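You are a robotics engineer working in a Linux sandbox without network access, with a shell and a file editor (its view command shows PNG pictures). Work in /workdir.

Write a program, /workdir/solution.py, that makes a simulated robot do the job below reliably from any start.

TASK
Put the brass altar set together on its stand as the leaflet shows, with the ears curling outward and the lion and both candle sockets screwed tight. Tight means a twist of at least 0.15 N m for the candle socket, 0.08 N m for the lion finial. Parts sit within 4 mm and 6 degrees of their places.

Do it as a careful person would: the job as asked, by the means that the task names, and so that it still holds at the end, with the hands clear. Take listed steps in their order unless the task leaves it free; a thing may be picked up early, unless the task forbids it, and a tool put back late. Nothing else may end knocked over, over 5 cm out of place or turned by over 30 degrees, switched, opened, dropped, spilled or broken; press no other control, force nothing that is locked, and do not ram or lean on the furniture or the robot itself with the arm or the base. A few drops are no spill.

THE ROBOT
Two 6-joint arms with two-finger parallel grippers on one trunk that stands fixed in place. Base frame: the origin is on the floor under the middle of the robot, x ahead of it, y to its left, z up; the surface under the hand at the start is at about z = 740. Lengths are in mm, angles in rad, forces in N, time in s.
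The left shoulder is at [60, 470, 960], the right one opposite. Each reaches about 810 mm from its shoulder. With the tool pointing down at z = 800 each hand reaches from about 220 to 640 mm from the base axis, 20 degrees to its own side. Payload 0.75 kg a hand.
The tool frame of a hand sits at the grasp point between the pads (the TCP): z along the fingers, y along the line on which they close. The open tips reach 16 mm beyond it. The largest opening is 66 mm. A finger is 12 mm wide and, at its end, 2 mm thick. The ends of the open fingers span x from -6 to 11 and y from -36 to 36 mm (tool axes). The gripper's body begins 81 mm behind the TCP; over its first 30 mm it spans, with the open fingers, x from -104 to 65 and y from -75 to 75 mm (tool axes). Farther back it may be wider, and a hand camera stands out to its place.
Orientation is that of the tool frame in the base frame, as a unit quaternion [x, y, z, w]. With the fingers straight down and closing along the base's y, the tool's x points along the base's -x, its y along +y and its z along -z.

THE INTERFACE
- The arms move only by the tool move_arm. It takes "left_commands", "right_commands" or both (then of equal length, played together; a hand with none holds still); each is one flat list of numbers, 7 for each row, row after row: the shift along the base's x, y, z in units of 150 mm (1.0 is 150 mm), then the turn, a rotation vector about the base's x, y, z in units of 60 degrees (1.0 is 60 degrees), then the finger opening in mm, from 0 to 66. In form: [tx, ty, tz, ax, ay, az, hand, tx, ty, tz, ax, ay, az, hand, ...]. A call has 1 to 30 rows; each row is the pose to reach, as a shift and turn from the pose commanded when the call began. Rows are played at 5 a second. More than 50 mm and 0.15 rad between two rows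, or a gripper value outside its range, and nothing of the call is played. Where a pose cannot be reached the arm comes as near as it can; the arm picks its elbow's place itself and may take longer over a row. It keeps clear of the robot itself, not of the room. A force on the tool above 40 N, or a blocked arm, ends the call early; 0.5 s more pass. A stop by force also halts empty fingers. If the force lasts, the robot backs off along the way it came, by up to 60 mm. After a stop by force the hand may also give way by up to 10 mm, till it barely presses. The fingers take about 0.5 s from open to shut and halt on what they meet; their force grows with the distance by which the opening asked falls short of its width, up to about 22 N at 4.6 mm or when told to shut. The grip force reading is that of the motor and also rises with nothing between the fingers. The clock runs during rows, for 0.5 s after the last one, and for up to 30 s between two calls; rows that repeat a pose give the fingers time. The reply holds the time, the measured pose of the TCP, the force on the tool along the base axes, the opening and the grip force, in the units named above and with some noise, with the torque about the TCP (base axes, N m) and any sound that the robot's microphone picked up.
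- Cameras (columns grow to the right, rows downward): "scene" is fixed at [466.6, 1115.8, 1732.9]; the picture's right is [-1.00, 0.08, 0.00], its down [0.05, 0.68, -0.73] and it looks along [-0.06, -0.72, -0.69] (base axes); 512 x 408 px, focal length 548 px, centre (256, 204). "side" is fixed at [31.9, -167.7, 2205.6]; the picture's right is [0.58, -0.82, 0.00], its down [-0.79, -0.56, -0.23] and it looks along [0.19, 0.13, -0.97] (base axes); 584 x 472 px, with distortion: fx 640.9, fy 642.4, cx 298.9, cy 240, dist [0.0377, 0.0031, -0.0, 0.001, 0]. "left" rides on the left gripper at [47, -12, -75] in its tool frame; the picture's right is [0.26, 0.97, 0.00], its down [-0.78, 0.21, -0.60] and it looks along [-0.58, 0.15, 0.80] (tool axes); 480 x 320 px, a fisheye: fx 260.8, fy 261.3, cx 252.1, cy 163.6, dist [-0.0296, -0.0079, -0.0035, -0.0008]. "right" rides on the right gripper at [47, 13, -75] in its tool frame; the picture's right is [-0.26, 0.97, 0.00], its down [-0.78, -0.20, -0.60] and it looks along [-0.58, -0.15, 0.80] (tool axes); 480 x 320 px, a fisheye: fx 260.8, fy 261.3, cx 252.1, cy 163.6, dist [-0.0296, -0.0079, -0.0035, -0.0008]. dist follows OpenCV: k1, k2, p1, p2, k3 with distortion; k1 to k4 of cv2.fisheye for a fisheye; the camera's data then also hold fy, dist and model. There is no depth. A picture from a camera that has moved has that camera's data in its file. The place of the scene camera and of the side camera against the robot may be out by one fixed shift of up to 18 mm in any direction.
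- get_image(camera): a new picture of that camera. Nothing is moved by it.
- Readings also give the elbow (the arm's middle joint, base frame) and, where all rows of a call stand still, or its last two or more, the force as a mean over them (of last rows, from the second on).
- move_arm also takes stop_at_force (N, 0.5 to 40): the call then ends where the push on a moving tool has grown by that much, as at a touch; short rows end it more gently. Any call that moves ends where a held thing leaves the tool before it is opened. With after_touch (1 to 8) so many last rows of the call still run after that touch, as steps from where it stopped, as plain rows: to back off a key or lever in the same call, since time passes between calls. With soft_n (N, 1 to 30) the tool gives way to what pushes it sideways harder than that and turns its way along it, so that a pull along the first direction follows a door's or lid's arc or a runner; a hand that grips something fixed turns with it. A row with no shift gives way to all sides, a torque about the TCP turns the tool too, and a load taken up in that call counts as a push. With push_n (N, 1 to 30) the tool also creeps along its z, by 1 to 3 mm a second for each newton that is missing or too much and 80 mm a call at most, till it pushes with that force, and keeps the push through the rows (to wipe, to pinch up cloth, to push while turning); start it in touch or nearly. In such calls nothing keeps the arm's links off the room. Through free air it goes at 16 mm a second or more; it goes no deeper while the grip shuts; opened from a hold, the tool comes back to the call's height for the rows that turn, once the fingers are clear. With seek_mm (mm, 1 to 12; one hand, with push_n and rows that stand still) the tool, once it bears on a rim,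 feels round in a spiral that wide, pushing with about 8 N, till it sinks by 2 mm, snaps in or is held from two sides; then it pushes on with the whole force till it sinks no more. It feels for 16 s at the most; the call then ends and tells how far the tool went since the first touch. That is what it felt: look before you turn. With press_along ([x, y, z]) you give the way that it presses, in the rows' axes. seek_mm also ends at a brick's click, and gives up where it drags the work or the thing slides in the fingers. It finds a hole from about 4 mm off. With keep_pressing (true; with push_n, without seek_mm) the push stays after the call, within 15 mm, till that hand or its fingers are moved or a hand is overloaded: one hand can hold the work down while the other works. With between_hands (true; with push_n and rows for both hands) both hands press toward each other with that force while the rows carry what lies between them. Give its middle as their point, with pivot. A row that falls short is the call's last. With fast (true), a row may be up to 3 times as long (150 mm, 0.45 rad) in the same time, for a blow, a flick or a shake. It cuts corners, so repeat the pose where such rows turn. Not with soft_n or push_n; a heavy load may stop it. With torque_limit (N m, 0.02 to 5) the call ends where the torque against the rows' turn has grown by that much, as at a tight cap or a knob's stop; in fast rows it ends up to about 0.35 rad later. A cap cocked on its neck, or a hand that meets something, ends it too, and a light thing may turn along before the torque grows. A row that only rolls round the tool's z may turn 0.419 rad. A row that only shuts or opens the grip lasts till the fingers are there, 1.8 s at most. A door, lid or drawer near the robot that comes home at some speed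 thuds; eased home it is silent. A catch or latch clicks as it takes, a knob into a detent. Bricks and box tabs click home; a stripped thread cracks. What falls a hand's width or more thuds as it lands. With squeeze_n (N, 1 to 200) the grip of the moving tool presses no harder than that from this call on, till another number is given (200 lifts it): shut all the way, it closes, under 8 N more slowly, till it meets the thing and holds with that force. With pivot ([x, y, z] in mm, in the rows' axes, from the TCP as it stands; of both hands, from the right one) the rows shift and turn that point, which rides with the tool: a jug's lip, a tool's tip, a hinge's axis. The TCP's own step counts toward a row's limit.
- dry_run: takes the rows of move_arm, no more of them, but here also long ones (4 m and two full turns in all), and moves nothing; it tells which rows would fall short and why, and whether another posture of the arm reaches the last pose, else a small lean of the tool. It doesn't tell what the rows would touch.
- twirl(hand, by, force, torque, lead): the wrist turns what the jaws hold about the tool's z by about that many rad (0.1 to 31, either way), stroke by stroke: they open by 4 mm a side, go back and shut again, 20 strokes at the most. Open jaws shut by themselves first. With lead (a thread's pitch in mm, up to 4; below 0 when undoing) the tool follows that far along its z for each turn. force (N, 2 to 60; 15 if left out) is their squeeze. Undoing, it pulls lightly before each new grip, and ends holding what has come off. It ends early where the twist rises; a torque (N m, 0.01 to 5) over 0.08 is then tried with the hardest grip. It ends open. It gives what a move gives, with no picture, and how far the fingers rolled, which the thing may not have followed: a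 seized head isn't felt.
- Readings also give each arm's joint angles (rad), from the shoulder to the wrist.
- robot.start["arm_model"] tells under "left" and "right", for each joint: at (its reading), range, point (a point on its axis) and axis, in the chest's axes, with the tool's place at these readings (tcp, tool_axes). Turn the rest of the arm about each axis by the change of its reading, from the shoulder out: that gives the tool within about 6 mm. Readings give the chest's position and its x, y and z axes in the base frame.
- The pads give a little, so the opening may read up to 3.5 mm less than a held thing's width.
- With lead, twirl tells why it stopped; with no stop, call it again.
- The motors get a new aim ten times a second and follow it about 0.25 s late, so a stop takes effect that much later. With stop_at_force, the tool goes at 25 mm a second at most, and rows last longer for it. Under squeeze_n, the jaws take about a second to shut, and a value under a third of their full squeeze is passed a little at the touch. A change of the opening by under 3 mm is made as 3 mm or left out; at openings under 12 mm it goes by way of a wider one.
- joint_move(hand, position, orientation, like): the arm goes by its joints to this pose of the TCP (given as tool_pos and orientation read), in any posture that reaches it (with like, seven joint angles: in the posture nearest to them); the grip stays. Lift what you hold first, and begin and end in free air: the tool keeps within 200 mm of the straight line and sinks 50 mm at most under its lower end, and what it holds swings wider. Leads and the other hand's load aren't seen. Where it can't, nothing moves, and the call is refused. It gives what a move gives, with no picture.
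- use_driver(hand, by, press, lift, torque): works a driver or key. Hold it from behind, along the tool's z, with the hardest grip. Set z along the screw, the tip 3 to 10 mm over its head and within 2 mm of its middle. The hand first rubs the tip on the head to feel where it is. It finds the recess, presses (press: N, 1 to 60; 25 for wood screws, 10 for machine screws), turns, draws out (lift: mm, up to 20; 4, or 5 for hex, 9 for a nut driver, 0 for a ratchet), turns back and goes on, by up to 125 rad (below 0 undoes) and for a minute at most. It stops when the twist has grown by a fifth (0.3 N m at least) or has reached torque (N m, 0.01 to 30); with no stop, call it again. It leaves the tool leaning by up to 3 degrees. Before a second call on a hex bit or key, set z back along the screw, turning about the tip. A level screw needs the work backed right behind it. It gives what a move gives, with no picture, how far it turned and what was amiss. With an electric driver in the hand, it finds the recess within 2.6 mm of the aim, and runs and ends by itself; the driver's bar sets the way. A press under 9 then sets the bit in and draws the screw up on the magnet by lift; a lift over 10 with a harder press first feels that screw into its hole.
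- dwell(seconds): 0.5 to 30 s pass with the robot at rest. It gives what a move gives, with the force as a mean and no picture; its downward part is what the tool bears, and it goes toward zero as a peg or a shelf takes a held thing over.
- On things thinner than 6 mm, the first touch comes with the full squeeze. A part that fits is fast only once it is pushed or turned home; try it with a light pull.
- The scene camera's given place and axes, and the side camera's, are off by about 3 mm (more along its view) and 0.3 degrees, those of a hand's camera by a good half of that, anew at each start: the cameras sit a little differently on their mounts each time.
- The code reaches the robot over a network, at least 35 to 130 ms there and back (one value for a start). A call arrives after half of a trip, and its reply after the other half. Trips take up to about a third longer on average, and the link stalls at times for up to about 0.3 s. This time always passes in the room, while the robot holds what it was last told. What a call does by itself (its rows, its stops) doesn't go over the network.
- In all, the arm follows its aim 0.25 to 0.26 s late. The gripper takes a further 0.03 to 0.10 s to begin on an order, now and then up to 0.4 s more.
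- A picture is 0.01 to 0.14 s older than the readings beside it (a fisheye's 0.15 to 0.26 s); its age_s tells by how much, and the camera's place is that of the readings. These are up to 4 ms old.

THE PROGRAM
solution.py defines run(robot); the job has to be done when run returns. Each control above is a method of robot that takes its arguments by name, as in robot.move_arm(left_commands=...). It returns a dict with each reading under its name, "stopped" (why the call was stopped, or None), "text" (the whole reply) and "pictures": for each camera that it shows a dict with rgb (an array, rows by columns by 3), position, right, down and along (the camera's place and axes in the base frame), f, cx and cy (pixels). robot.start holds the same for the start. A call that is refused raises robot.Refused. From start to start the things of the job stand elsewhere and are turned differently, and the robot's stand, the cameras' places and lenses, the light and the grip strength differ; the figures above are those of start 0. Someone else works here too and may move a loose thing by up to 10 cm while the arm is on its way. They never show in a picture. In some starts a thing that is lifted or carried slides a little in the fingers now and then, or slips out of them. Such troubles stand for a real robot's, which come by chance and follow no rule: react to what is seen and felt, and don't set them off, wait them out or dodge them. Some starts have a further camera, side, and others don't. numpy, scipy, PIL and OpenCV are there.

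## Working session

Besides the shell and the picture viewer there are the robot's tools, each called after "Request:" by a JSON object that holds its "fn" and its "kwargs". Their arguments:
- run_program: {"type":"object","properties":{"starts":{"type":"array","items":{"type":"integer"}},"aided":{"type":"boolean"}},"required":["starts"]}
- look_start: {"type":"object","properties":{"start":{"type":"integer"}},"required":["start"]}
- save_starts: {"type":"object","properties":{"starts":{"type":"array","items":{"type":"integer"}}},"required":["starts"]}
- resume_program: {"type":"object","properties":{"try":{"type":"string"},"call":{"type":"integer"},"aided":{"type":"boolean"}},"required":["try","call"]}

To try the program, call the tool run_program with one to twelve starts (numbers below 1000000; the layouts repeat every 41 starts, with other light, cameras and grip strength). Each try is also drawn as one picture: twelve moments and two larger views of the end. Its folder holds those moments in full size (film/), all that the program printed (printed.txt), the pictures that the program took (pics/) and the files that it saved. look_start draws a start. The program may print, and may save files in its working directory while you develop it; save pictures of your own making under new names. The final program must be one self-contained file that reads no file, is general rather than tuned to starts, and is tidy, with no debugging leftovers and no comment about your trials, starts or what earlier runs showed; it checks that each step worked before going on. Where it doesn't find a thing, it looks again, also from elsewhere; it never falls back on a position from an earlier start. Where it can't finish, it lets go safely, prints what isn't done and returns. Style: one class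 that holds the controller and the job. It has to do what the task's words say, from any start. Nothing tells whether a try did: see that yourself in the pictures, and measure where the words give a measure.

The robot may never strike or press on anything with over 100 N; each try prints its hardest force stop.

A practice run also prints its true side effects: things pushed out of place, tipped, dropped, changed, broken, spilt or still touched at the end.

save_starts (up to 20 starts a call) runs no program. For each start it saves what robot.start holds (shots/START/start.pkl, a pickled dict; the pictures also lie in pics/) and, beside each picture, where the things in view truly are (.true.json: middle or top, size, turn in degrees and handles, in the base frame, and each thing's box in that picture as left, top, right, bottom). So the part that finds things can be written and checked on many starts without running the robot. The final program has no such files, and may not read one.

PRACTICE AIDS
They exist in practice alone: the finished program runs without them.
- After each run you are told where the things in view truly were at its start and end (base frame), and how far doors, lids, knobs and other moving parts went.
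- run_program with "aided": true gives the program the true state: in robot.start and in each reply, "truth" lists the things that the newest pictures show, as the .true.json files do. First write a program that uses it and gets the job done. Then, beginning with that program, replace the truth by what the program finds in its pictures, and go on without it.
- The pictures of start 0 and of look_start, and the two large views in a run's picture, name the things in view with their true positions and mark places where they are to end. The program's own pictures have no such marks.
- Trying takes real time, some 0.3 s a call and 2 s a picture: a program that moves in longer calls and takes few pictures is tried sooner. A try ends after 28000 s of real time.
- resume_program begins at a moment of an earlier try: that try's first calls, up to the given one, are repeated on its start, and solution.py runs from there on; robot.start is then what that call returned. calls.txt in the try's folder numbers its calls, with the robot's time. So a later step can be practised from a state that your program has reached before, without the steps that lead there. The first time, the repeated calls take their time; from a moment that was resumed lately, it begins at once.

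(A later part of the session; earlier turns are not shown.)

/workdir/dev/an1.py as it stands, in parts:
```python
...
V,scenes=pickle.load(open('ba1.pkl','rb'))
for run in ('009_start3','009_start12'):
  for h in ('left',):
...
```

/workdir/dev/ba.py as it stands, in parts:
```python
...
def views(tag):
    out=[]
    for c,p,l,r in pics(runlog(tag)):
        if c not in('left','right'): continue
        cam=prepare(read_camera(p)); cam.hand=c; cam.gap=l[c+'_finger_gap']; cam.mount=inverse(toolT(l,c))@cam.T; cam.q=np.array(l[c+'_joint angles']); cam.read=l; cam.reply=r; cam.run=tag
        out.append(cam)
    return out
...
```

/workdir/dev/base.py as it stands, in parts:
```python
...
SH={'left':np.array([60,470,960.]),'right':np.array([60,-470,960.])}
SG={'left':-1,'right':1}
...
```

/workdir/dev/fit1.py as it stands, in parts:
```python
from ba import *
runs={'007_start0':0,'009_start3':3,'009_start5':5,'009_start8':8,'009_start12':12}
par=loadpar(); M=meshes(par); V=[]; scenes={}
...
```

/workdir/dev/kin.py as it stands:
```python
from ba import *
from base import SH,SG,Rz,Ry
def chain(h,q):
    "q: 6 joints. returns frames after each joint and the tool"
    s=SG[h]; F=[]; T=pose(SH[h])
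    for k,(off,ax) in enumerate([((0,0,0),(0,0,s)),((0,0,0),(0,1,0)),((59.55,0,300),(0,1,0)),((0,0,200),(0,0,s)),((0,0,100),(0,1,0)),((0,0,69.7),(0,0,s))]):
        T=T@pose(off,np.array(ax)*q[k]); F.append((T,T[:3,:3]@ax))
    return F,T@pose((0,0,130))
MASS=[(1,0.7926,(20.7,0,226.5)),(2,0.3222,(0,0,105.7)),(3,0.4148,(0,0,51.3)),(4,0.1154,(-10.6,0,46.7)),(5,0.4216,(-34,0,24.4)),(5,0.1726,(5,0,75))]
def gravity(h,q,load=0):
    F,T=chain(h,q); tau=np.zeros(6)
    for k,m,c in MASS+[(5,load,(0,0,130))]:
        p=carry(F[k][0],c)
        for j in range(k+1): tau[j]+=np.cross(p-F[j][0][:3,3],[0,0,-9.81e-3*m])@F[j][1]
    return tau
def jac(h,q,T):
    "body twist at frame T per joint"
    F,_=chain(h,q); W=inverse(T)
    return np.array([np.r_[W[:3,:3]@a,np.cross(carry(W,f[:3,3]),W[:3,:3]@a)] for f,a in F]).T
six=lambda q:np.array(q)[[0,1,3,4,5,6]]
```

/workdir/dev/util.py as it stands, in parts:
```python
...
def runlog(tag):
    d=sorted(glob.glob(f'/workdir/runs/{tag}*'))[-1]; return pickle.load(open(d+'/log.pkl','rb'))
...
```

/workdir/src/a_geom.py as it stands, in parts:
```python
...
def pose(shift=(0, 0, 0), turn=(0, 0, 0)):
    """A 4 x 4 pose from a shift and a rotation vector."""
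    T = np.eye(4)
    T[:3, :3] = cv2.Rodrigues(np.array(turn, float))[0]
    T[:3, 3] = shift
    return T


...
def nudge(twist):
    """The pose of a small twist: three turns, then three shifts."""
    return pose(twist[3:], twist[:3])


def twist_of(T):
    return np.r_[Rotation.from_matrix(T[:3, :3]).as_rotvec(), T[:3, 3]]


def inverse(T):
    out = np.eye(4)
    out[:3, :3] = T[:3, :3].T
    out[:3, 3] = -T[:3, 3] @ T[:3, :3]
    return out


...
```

```bash
cd /workdir/dev; cat > an2.py <<'E'
from kin import *
from scipy.optimize import least_squares
V,scenes=pickle.load(open('ba1.pkl','rb'))
GR={'off':6,'mrot':3,'mpos':3,'bpos':3,'brot':2,'len':4,'comp':5,'sin':6,'cos':6,'lash':6,'gl':5}
SIG={'off':5*DEG,'mrot':1*DEG,'mpos':3,'bpos':15,'brot':3*DEG,'len':5,'comp':2*DEG,'sin':2*DEG,'cos':2*DEG,'lash':1*DEG,'gl':1*DEG}
def model(h,c,p):
    g=lambda k:p.get(k,np.zeros(GR[k]))
    q=c.q6+g('off')+np.r_[0,g('comp')*c.tau[1:]]+g('sin')*np.sin(c.q6)+g('cos')*np.cos(c.q6)+np.r_[0,g('gl')*np.tanh(c.tau[1:]/0.03)]+g('lash')*c.dir
    s=SG[h]; T=pose(SH[h]+g('bpos'),np.r_[g('brot'),0]); L=g('len')
    for k,(off,ax) in enumerate([((0,0,0),(0,0,s)),((L[3],0,0),(0,1,0)),((59.55+L[2],0,300+L[0]),(0,1,0)),((0,0,200+L[1]),(0,0,s)),((0,0,100),(0,1,0)),((0,0,199.7),(0,0,s))]):
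        T=T@pose(off,np.array(ax)*q[k])
    return T@c.fix@c.mount@nudge(np.r_[g('mrot'),g('mpos')])
def fit(h,C,groups,show=False):
    def un(x):
        p={};i=0
        for k in groups: p[k]=x[i:i+GR[k]]*SIG[k]; i+=GR[k]
        return p
    def res(x,raw=False):
        p=un(x); E=[twist_of(inverse(model(h,c,p))@c.T) for c in C]
        if raw: return np.array(E)
        return np.r_[np.concatenate([c.W@e for c,e in zip(C,E)]),x]
    r=least_squares(res,np.zeros(sum(GR[k] for k in groups)),loss='soft_l1',f_scale=2,max_nfev=8)
    E=res(r.x,True); p=un(r.x)
    print(f"{'+'.join(groups):40s} chi {2*r.cost/len(C)/6:.2f} rot {np.median(np.linalg.norm(E[:,:3],axis=1))/DEG:.2f} pos {np.median(np.linalg.norm(E[:,3:],axis=1)):.2f}", ' '.join(f"{k}{np.round(v/(1 if k in('mpos','bpos','len') else DEG),2)}" for k,v in p.items()) if show else '')
    return p,E
def prep(run,h):
    C=[c for c in V if c.run==run and c.hand==h and c.q_fit>0.28]
    L=runlog(run); reads=[r for r in L if 'clock' in r]
    for c in C:
        c.q6=six(c.q); c.tau=gravity(h,c.q6); c.fix=inverse(chain(h,c.q6)[1])@c.given@inverse(c.mount)
        c.W=np.linalg.cholesky(np.linalg.inv(c.cov+np.diag([(.05*DEG)**2]*3+[.15**2]*3))).T
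        i=[r['clock'] for r in reads].index(c.read['clock']); d=np.zeros(6)
        for r0,r1 in zip(reads[:i],reads[1:i+1]): d=np.clip(d+(six(r1[h+'_joint angles'])-six(r0[h+'_joint angles']))/0.005,-1,1)
        c.dir=d
    return C
if __name__=='__main__':
  for run,h in (('009_start12','left'),('009_start3','left'),('009_start5','right')):
    C=prep(run,h); print(run,h,len(C))
    b=['off','mrot','mpos']
    fit(h,C,b)
    for k in ('bpos','brot','len','comp','sin','cos','lash','gl'): fit(h,C,b+[k])
    fit(h,C,b+['bpos','brot','comp','len'],True)
E
time OMP_NUM_THREADS=1 python3 an2.py
```

```text
009_start12 left 29
off+mrot+mpos                            chi 7.90 rot 0.68 pos 3.32 
off+mrot+mpos+bpos                       chi 3.52 rot 0.40 pos 1.54 
off+mrot+mpos+brot                       chi 6.47 rot 0.46 pos 2.87 
off+mrot+mpos+len                        chi 7.77 rot 0.68 pos 3.25 
off+mrot+mpos+comp                       chi 7.11 rot 0.63 pos 3.34 
off+mrot+mpos+sin                        chi 7.04 rot 0.66 pos 3.29 
off+mrot+mpos+cos                        chi 7.25 rot 0.60 pos 3.19 
off+mrot+mpos+lash                       chi 7.61 rot 0.68 pos 3.38 
off+mrot+mpos+gl                         chi 8.00 rot 0.69 pos 3.40 
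off+mrot+mpos+bpos+brot+comp+len         chi 13.74 rot 1.14 pos 3.00 off[-1.39  0.13 -0.17  3.79  0.87 -0.93] mrot[ 0.03 -0.06 -0.  ] mpos[0.01 0.03 0.01] bpos[2.01 2.37 0.59] brot[-0.76  0.4 ] comp[-0.08  0.1  -0.03  0.01 -0.  ] len[-0.02 -0.04  0.06  0.07]
009_start3 left 30
off+mrot+mpos                            chi 3.65 rot 0.31 pos 2.23 
off+mrot+mpos+bpos                       chi 2.77 rot 0.34 pos 1.78 
off+mrot+mpos+brot                       chi 2.94 rot 0.20 pos 1.78 
off+mrot+mpos+len                        chi 2.90 rot 0.31 pos 1.92 
off+mrot+mpos+comp                       chi 2.82 rot 0.35 pos 1.80 
off+mrot+mpos+sin                        chi 2.19 rot 0.35 pos 1.75 
off+mrot+mpos+cos                        chi 2.65 rot 0.36 pos 1.93 
off+mrot+mpos+lash                       chi 3.46 rot 0.33 pos 2.21 
off+mrot+mpos+gl                         chi 3.60 rot 0.30 pos 2.20 
off+mrot+mpos+bpos+brot+comp+len         chi 3.45 rot 0.43 pos 2.27 off[ 0.1   0.47 -0.37 -0.68  1.78  2.24] mrot[ 0.09  0.03 -0.08] mpos[-0.1  -0.06  0.12] bpos[ 1.8  -2.18  0.19] brot[0.05 0.18] comp[-0.04 -0.06 -0.07 -0.05  0.  ] len[0.03 0.22 0.17 0.3 ]
009_start5 right 29
off+mrot+mpos                            chi 4.72 rot 0.50 pos 3.49 
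off+mrot+mpos+bpos                       chi 2.55 rot 0.34 pos 2.07 
off+mrot+mpos+brot                       chi 4.62 rot 0.47 pos 3.31 
off+mrot+mpos+len                        chi 4.32 rot 0.48 pos 3.25 
off+mrot+mpos+comp                       chi 6.34 rot 0.66 pos 3.36 
off+mrot+mpos+sin                        chi 3.91 rot 0.51 pos 2.83 
off+mrot+mpos+cos                        chi 4.20 rot 0.50 pos 3.17 
off+mrot+mpos+lash                       chi 4.52 rot 0.49 pos 3.22 
off+mrot+mpos+gl                         chi 4.59 rot 0.47 pos 3.43 
off+mrot+mpos+bpos+brot+comp+len         chi 4.31 rot 0.44 pos 2.14 off[ 0.6  -0.28  0.24 -0.85 -1.34 -2.43] mrot[ 0.05  0.   -0.11] mpos[-0.05 -0.09 -0.28] bpos[-2.8  -1.13  1.6 ] brot[-0.18 -0.22] comp[0.01 0.01 0.02 0.12 0.  ] len[ 0.23 -0.1  -0.05 -0.1 ]
real	0m16.268s
user	0m16.046s
sys	0m0.179s
```

```bash
cd /workdir && ls -la . src dev runs | head -100 && wc -l src/*.py dev/*.py
```

```text
.:
total 44
drwxr-xr-x  9 agent agent 4096 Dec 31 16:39 .
drwxr-xr-x 22 root  root  4096 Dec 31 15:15 ..
drwxr-xr-x  3 agent agent 4096 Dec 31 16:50 dev
drwxr-xr-x  2 agent agent 4096 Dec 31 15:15 pics
drwxr-xr-x 11 agent agent 4096 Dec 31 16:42 runs
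drwxr-xr-x 46 agent agent 4096 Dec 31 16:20 shots
-rw-r--r--  1 agent agent 1955 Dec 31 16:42 solution.py
drwxr-xr-x  2 agent agent 4096 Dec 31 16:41 src
drwxr-xr-x  3 agent agent 4096 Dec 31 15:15 start0
drwxr-xr-x  2 agent agent 4096 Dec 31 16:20 v

dev:
total 124036
drwxr-xr-x 3 agent agent      4096 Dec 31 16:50 .
drwxr-xr-x 9 agent agent      4096 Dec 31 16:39 ..
drwxr-xr-x 2 agent agent      4096 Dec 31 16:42 __pycache__
-rw-r--r-- 1 agent agent       801 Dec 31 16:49 an1.py
-rw-r--r-- 1 agent agent      2561 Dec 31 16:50 an2.py
-rw-r--r-- 1 agent agent      5267 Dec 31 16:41 ba.py
-rw-r--r-- 1 agent agent 126943740 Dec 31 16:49 ba1.pkl
-rw-r--r-- 1 agent agent      4355 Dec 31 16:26 base.py
-rw-r--r-- 1 agent agent       928 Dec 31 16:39 draw.py
-rw-r--r-- 1 agent agent       888 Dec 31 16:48 fit1.py
-rw-r--r-- 1 agent agent      2498 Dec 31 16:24 geo.py
-rw-r--r-- 1 agent agent      1018 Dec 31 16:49 kin.py
-rw-r--r-- 1 agent agent      2437 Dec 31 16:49 par.pkl
-rw-r--r-- 1 agent agent      3265 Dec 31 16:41 shapes.py
-rw-r--r-- 1 agent agent       990 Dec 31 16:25 util.py

runs:
total 44
drwxr-xr-x 11 agent agent 4096 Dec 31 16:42 .
drwxr-xr-x  9 agent agent 4096 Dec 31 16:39 ..
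drwxr-xr-x  3 agent agent 4096 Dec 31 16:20 004_start1
drwxr-xr-x  4 agent agent 4096 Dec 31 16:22 005_start0
drwxr-xr-x  4 agent agent 4096 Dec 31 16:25 006_start0
drwxr-xr-x  4 agent agent 4096 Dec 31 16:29 007_start0
drwxr-xr-x  4 agent agent 4096 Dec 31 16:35 008_start0
drwxr-xr-x  4 agent agent 4096 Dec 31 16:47 009_start12
drwxr-xr-x  4 agent agent 4096 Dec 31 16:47 009_start3
drwxr-xr-x  4 agent agent 4096 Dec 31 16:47 009_start5
drwxr-xr-x  4 agent agent 4096 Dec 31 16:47 009_start8

src:
total 32
drwxr-xr-x 2 agent agent 4096 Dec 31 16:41 .
drwxr-xr-x 9 agent agent 4096 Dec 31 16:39 ..
-rw-r--r-- 1 agent agent 8495 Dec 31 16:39 a_geom.py
-rw-r--r-- 1 agent agent 5575 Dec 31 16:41 b_see.py
-rw-r--r-- 1 agent agent  457 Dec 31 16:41 colours.py
  216 src/a_geom.py
  110 src/b_see.py
   11 src/colours.py
   14 dev/an1.py
   42 dev/an2.py
   96 dev/ba.py
   80 dev/base.py
   12 dev/draw.py
   21 dev/fit1.py
   49 dev/geo.py
   20 dev/kin.py
   57 dev/shapes.py
   23 dev/util.py
  751 total
```

```bash
cd /workdir && cat src/a_geom.py src/b_see.py src/colours.py
```

```text
import itertools
from types import SimpleNamespace as Rec

import cv2
import numpy as np
from scipy.spatial.transform import Rotation

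DEG = np.pi / 180
UP = np.array([0.0, 0.0, 1.0])
TABLE_Z = 740.0


# ---------------------------------------------------------------- poses and cameras

def unit(v):
    return v / (np.linalg.norm(v, axis=-1, keepdims=True) + 1e-12)


def cross(a, b):
    return np.stack([a[..., 1] * b[..., 2] - a[..., 2] * b[..., 1], a[..., 2] * b[..., 0] - a[..., 0] * b[..., 2],
                     a[..., 0] * b[..., 1] - a[..., 1] * b[..., 0]], -1)


def pose(shift=(0, 0, 0), turn=(0, 0, 0)):
    """A 4 x 4 pose from a shift and a rotation vector."""
    T = np.eye(4)
    T[:3, :3] = cv2.Rodrigues(np.array(turn, float))[0]
    T[:3, 3] = shift
    return T


def at(x=0.0, y=0.0, z=0.0, yaw=0.0):
    return pose((x, y, z), (0, 0, yaw))


def nudge(twist):
    """The pose of a small twist: three turns, then three shifts."""
    return pose(twist[3:], twist[:3])


def twist_of(T):
    return np.r_[Rotation.from_matrix(T[:3, :3]).as_rotvec(), T[:3, 3]]


def inverse(T):
    out = np.eye(4)
    out[:3, :3] = T[:3, :3].T
    out[:3, 3] = -T[:3, 3] @ T[:3, :3]
    return out


def carry(T, points):
    return np.asarray(points, float) @ T[:3, :3].T + T[:3, 3]


def adjoint(T):
    """Takes a twist from the frame T to its parent frame."""
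    A = np.zeros((6, 6))
    A[:3, :3] = A[3:, 3:] = T[:3, :3]
    A[3:, :3] = cross(T[:3, 3], T[:3, :3].T).T
    return A


def yaw_of(T):
    return np.arctan2(T[1, 0], T[0, 0])


def wrap(angle, period=2 * np.pi):
    return (angle + period / 2) % period - period / 2


def project(cam, X):
    """Pixels of points given in the camera's frame."""
    x, y, z, k = X[..., 0], X[..., 1], X[..., 2], cam.dist
    if cam.fisheye:
        r = np.hypot(x, y) + 1e-9
        t = np.minimum(np.arctan2(r, z), 1.45)
        s = t * t
        gain = t * (1 + s * (k[0] + s * (k[1] + s * (k[2] + s * k[3])))) / r
        return np.stack([x * gain, y * gain], -1) * cam.f + cam.c
    z = np.maximum(z, 1.0)
    x, y = np.clip(x / z, -2, 2), np.clip(y / z, -2, 2)
    s = x * x + y * y
    gain = 1 + s * (k[0] + s * (k[1] + s * k[4]))
    return np.stack([x * gain + 2 * k[2] * x * y + k[3] * (s + 2 * x * x),
                     y * gain + k[2] * (s + 2 * y * y) + 2 * k[3] * x * y], -1) * cam.f + cam.c


def rays(cam, pixels):
    """Unit rays of pixels, in the camera's frame."""
    want = (np.asarray(pixels, float) - cam.c) / cam.f
    guess = want.copy()
    for _ in range(8):
        r = np.linalg.norm(guess, axis=-1, keepdims=True) + 1e-9
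        ray = np.concatenate([guess * np.sin(r) / r, np.cos(r)] if cam.fisheye else [guess, np.ones_like(r)], -1)
        guess = guess + want - (project(cam, ray) - cam.c) / cam.f
    return unit(ray)


def read_camera(picture):
    u, _, vt = np.linalg.svd(np.array([picture["right"], picture["down"], picture["along"]], float).T)
    T = np.eye(4)
    T[:3, :3], T[:3, 3] = u @ vt, picture["position"]
    return Rec(T=T, given=T.copy(), f=np.array([picture["f"], picture.get("fy", picture["f"])], float),
               c=np.array([picture["cx"], picture["cy"]], float) - 0.5, fisheye=picture.get("model") == "fisheye",
               dist=np.r_[picture.get("dist", []), np.zeros(5)], rgb=np.asarray(picture["rgb"]))


# ---------------------------------------------------------------- meshes

OTHER, BRASS, WOOD, RED, PINE, DARK, TEAL, STEEL = range(8)


def loft(rings, stuff, place=np.eye(4), capped=True):
    """A surface through rings of points that run anticlockwise about the way from the first to the last."""
    rings = np.array(rings, float)
    if capped:
        rings = np.concatenate([0 * rings[:1] + rings[0].mean(0), rings, 0 * rings[:1] + rings[-1].mean(0)])
    return carry(place, rings), np.broadcast_to(stuff, len(rings) - 1)


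def circle(r, z, n=36):
    a = np.arange(n) * 2 * np.pi / n
    return np.c_[r * np.cos(a), r * np.sin(a), np.full(n, z)]


def oblong(a, b, z, corner=None):
    signs = [(1, 1), (-1, 1), (-1, -1), (1, -1)]
    if corner is None:
        return [(sx * a, sy * b, z) for sx, sy in signs]
    return [(sx * (a - corner) + corner * np.cos(t), sy * (b - corner) + corner * np.sin(t), z)
            for i, (sx, sy) in enumerate(signs) for t in (i + np.linspace(0, 1, 6)) * np.pi / 2]


def turned(profile, stuff=BRASS, n=36, place=np.eye(4), capped=True):
    return loft([circle(r, z, n) for r, z in profile], stuff, place, capped)


def block(a, b, z0, z1, stuff, x=0.0, y=0.0):
    return loft([oblong(a, b, z0), oblong(a, b, z1)], stuff, at(x, y))


def blob(x, y, z, a, b, c, lean=0.0):
    place = pose((x, y, z), (0, lean * DEG, 0)) @ np.diag([a, b, c, 1])
    return turned([(np.sin(t), -np.cos(t)) for t in np.linspace(0, np.pi, 11)], n=16, place=place, capped=False)


def mesh(pieces):
    """Faces and edges of some lofts."""
    points, quads, edges, stuff = [], [], [], []
    for rings, bands in pieces:
        k, n = rings.shape[:2]
        v = sum(map(len, points)) + np.arange(k * n).reshape(k, n)
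        f = sum(map(len, quads)) + np.arange((k - 1) * n).reshape(k - 1, n)
        w = np.roll(v, -1, 1)
        points.append(rings.reshape(-1, 3))
        quads.append(np.stack([v[:-1], w[:-1], w[1:], v[1:]], -1).reshape(-1, 4))
        edges.append(np.stack([v[1:-1], w[1:-1], f[:-1], f[1:]], -1).reshape(-1, 4))
        edges.append(np.stack([v[:-1], v[1:], np.roll(f, 1, 1), f], -1).reshape(-1, 4))
        stuff.append(np.repeat(bands, n))
    V, Q, E = np.concatenate(points), np.concatenate(quads), np.concatenate(edges)
    N = unit(cross(V[Q[:, 2]] - V[Q[:, 0]], V[Q[:, 3]] - V[Q[:, 1]]))
    E = E[np.linalg.norm(V[E[:, 0]] - V[E[:, 1]], axis=1) > 1e-6]
    middle = (V.min(0) + V.max(0)) / 2
    return Rec(V=V, Q=Q, E=E, N=N, offset=(N * V[Q].mean(1)).sum(1), stuff=np.concatenate(stuff),
               crease=(N[E[:, 2]] * N[E[:, 3]]).sum(1) < 0.6, middle=middle,
               radius=np.linalg.norm(V - middle, axis=1).max())


def first_hit(bodies, dirs):
    """Distance, stuff and body that rays from the camera meet first. Bodies are (mesh, pose in the camera's frame)."""
    depth, stuff, which = np.full(len(dirs), np.inf), np.zeros(len(dirs), int), np.full(len(dirs), -1)
    for index, (m, T) in enumerate(bodies):
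        middle = carry(T, m.middle)
        gap = middle @ middle - m.radius ** 2
        near = np.flatnonzero(dirs @ middle > np.sqrt(gap)) if gap > 0 else np.arange(len(dirs))
        if not len(near):
            continue
        eye = inverse(T)[:3, 3]
        height = m.offset - m.N @ eye
        front = np.flatnonzero(height < 0)
        corners = (m.V - eye)[m.Q[front]]
        walls = unit(cross(np.roll(corners, -1, 1), corners)).astype(np.float32)
        local = (dirs[near] @ T[:3, :3]).astype(np.float32)
        inside = local @ walls[:, 0].T >= -1e-7
        inside &= local @ walls[:, 2].T >= -1e-7
        ray, face = np.nonzero(inside)
        keep = ((local[ray] * walls[face, 1]).sum(1) >= -1e-7) & ((local[ray] * walls[face, 3]).sum(1) >= -1e-7)
        ray, face = near[ray[keep]], front[face[keep]]
        t = height[face] / np.minimum((dirs[ray] @ T[:3, :3] * m.N[face]).sum(1), -1e-6)
        np.minimum.at(depth, ray, t)
        won = t <= depth[ray]
        stuff[ray[won]], which[ray[won]] = m.stuff[face[won]], index
    return depth, stuff, which


def edge_points(m, T, step):
    """Points, about step radians apart, on the outline and creases of a mesh at the pose T in the camera's frame."""
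    eye = inverse(T)[:3, 3]
    front = m.N @ eye > m.offset
    one, two = front[m.E[:, 2]], front[m.E[:, 3]]
    E = m.E[(one != two) | (m.crease & one)]
    a, along = m.V[E[:, 0]], m.V[E[:, 1]] - m.V[E[:, 0]]
    sight = a + along / 2 - eye
    span = np.linalg.norm(cross(along, unit(sight)), axis=1) / np.maximum(np.linalg.norm(sight, axis=1), 30) + 1e-9
    ends = np.cumsum(span)
    marks = np.arange(step / 2, ends[-1], step)
    i = np.searchsorted(ends, marks)
    share = 1 - (ends[i] - marks) / span[i]
    E, x = E[i], a[i] + share[:, None] * along[i]
    inner = np.where(front[E[:, 2]], E[:, 2], E[:, 3])
    outer = E[:, 2] + E[:, 3] - inner
    normal = unit(cross(along[i], x - eye))
    normal *= np.sign((normal * (x - m.V[m.Q[inner]].mean(1))).sum(1) + 1e-12)[:, None]
    return Rec(x=x, normal=normal, outline=~front[outer], inner=m.stuff[inner], outer=m.stuff[outer], edge=E[:, :2],
               share=share)
from a_geom import *
from colours import stuff_maps


# ---------------------------------------------------------------- edges in pictures

def sample(image, uv):
    """Bilinear values of an image at an array of pixels."""
    flat = uv.reshape(-1, 2).astype(np.float32)
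    count = len(flat)
    flat = np.resize(flat, (count // 1024 + 1, 1024, 2))
    out = cv2.remap(image, flat, None, cv2.INTER_LINEAR, borderMode=cv2.BORDER_REPLICATE)
    return out.reshape(-1, *image.shape[2:])[:count].reshape(uv.shape[:-1] + image.shape[2:])


def prepare(cam):
    """Adds to a picture its smoothed colours, what stuff each pixel seems to be, and where it shows anything."""
    cam.colour = cv2.GaussianBlur(cam.rgb.astype(np.float32), (0, 0), 0.6)
    cam.stuff = stuff_maps(cam.colour)
    black = cv2.morphologyEx((cam.colour.max(2) < 5).astype(np.uint8), cv2.MORPH_OPEN, np.ones((5, 5)))
    valid = cv2.erode(1 - black, np.ones((7, 7)), borderValue=0)
    cam.valid = valid.astype(np.float32)
    return cam


def visible_edges(cam, bodies, wanted, spacing=3.0):
    """The edge points of the wanted bodies that the camera should see, with the stuff on both of their sides."""
    found = []
    for index in wanted:
        m, T = bodies[index]
        middle = carry(T, m.middle)
        far = np.linalg.norm(middle)
        if far > m.radius and np.arccos(middle[2] / far) - np.arcsin(m.radius / far) > 1.05:
            continue
        e = edge_points(m, T, spacing / cam.f[0])
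        e.body, e.X, e.M = np.full(len(e.x), index), carry(T, e.x), e.normal @ T[:3, :3].T
        found.append(vars(e))
    if not found:
        return None
    e = Rec(**{key: np.concatenate([f[key] for f in found]) for key in found[0]})
    e.uv = project(cam, e.X)
    e = some(e, (sample(cam.valid, e.uv) > 0.99) & (e.X[:, 2] > 5))
    far = np.linalg.norm(e.X, axis=1)
    e.size = far / cam.f[0]
    aside = e.X + e.M * (e.size * np.where(e.outline, 1.0, 0.2))[:, None]
    depth, behind, which = first_hit(bodies, unit(aside))
    e.outer = np.where(e.outline, behind, e.outer)
    e.step = project(cam, e.X + e.M * e.size[:, None]) - e.uv
    e.hidden_by = np.where(depth > far - 1.0, -1, which)
    e = some(e, e.hidden_by < 0)
    return e if len(e.x) else None


def some(rows, keep):
    return Rec(**{key: value[keep] for key, value in vars(rows).items()})


def stuff_at(cam, stuff, uv):
    """How likely the pixels (one row of them for each entry of stuff) show that stuff."""
    rows = cam.rgb.shape[0]
    spots = np.stack([uv[..., 0], np.clip(uv[..., 1], 0, rows - 1) + rows * stuff.reshape((-1,) + (1,) * (uv.ndim - 2))], -1)
    return sample(cam.stuff.reshape(-1, cam.stuff.shape[2]), spots)


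def find_edges(cam, e, reach):
    """Looks across each edge point for the picture's edges: their offsets in pixels and how well they suit."""
    offsets = np.arange(-reach - 2.5, reach + 2.6, 0.5)
    line = e.uv[:, None] + offsets[:, None] * e.step[:, None]
    along = unit(e.step)[:, None, ::-1] * [-1, 1]
    colour = sum(sample(cam.colour, line + k * along) for k in (-1.2, 0, 1.2)) / 3
    own = stuff_at(cam, e.inner, line)
    change = np.linalg.norm(colour[:, 6:-4] - colour[:, 4:-6], axis=2)
    strength = change / (12 + 0.12 * colour[:, 5:-5].mean(2))
    within = np.maximum(own[:, :-10], own[:, 2:-8])
    beyond = np.minimum(own[:, 10:], own[:, 8:-2])
    suits = np.where(((e.inner != e.outer) & (e.inner != STEEL))[:, None], np.clip(within - beyond, 0.03, 1), 0.4)
    score = suits * strength ** 2 / (strength ** 2 + 0.25) * (sample(cam.valid, line[:, 5:-5]) > 0.99)
    before, here, after = change[:, :-2], change[:, 1:-1], change[:, 2:]
    score = score[:, 1:-1] * ((here > before) & (here >= after))
    exact = offsets[6:-6] + 0.25 * (before - after) / np.minimum(before - 2 * here + after, -1e-3)
    best = np.argsort(-score, axis=1)[:, :4]
    e.scores = np.take_along_axis(score, best, 1)
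    e.offsets = np.where(e.scores > 0, np.take_along_axis(exact, best, 1), 99.0)
    return e


def match(e, moved, sigma):
    """For each edge point, moved by so many pixels, the offset to its picture edge and the trust in it."""
    odds = e.scores * np.exp(-0.5 * ((e.offsets - moved[:, None]) / np.reshape(sigma, (-1, 1))) ** 2)
    total = odds.sum(1) + 1e-9
    return (odds * e.offsets).sum(1) / total, total / (total + 0.12) * (odds * e.scores).sum(1) / total


def best_turn(cam, e, span, steps=7):
    """The turn of the camera, within span, that lays the outlines best on the picture; and how well they lie."""
    e = some(e, (e.inner != e.outer) & (e.inner != STEEL))
    e = some(e, slice(None, None, len(e.x) // 250 + 1))
    centre, maps = np.zeros(3), cam.stuff
    for _ in range(3):
        gap = max(1.5, 0.6 * span / steps * cam.f[0])
        blurred = Rec(rgb=cam.rgb, stuff=np.array([cv2.GaussianBlur(m, (0, 0), gap * 0.6) for m in maps]))
        wide, few = np.linspace(-span, span, 2 * steps + 1), np.linspace(-span, span, steps | 1)
        turns = centre + np.array(list(itertools.product(wide, wide, few)))
        basis = np.stack([project(cam, e.X @ pose(turn=centre + 0.01 * axis)[:3, :3]) for axis in np.eye(3)])
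        origin = project(cam, e.X @ pose(turn=centre)[:3, :3])
        uv = origin[:, None] + np.einsum("tk,knc->ntc", turns - centre, (basis - origin) / 0.01)
        side = gap * e.step[:, None]
        score = (stuff_at(blurred, e.inner, uv - side) - stuff_at(blurred, e.inner, uv + side)).mean(0)
        centre, span, steps = turns[score.argmax()], span / steps * 1.2, 3
    return centre, score.max()
from a_geom import *
def stuff_maps(c):
    sg=lambda x:1/(1+np.exp(-np.clip(x,-30,30)))
    L=np.log(c+12); a=L[...,0]-L[...,1]; b=L[...,2]-L[...,1]; l=c.max(2)
    brass=sg((-b-0.2)/0.05)
    teal=sg((-a-0.17)/0.04)*(1-brass)
    red=sg((a-0.6)/0.06)*(1-brass)
    dark=sg((62-l)/5)*sg((0.16-abs(a))/0.04)*(1-brass)
    wood=(1-brass)*(1-red)*(1-teal)*(1-dark)*sg((150-l)/20)
    z=0*a
    return np.array([z,brass,wood,red,brass,dark,teal,z],np.float32)
```

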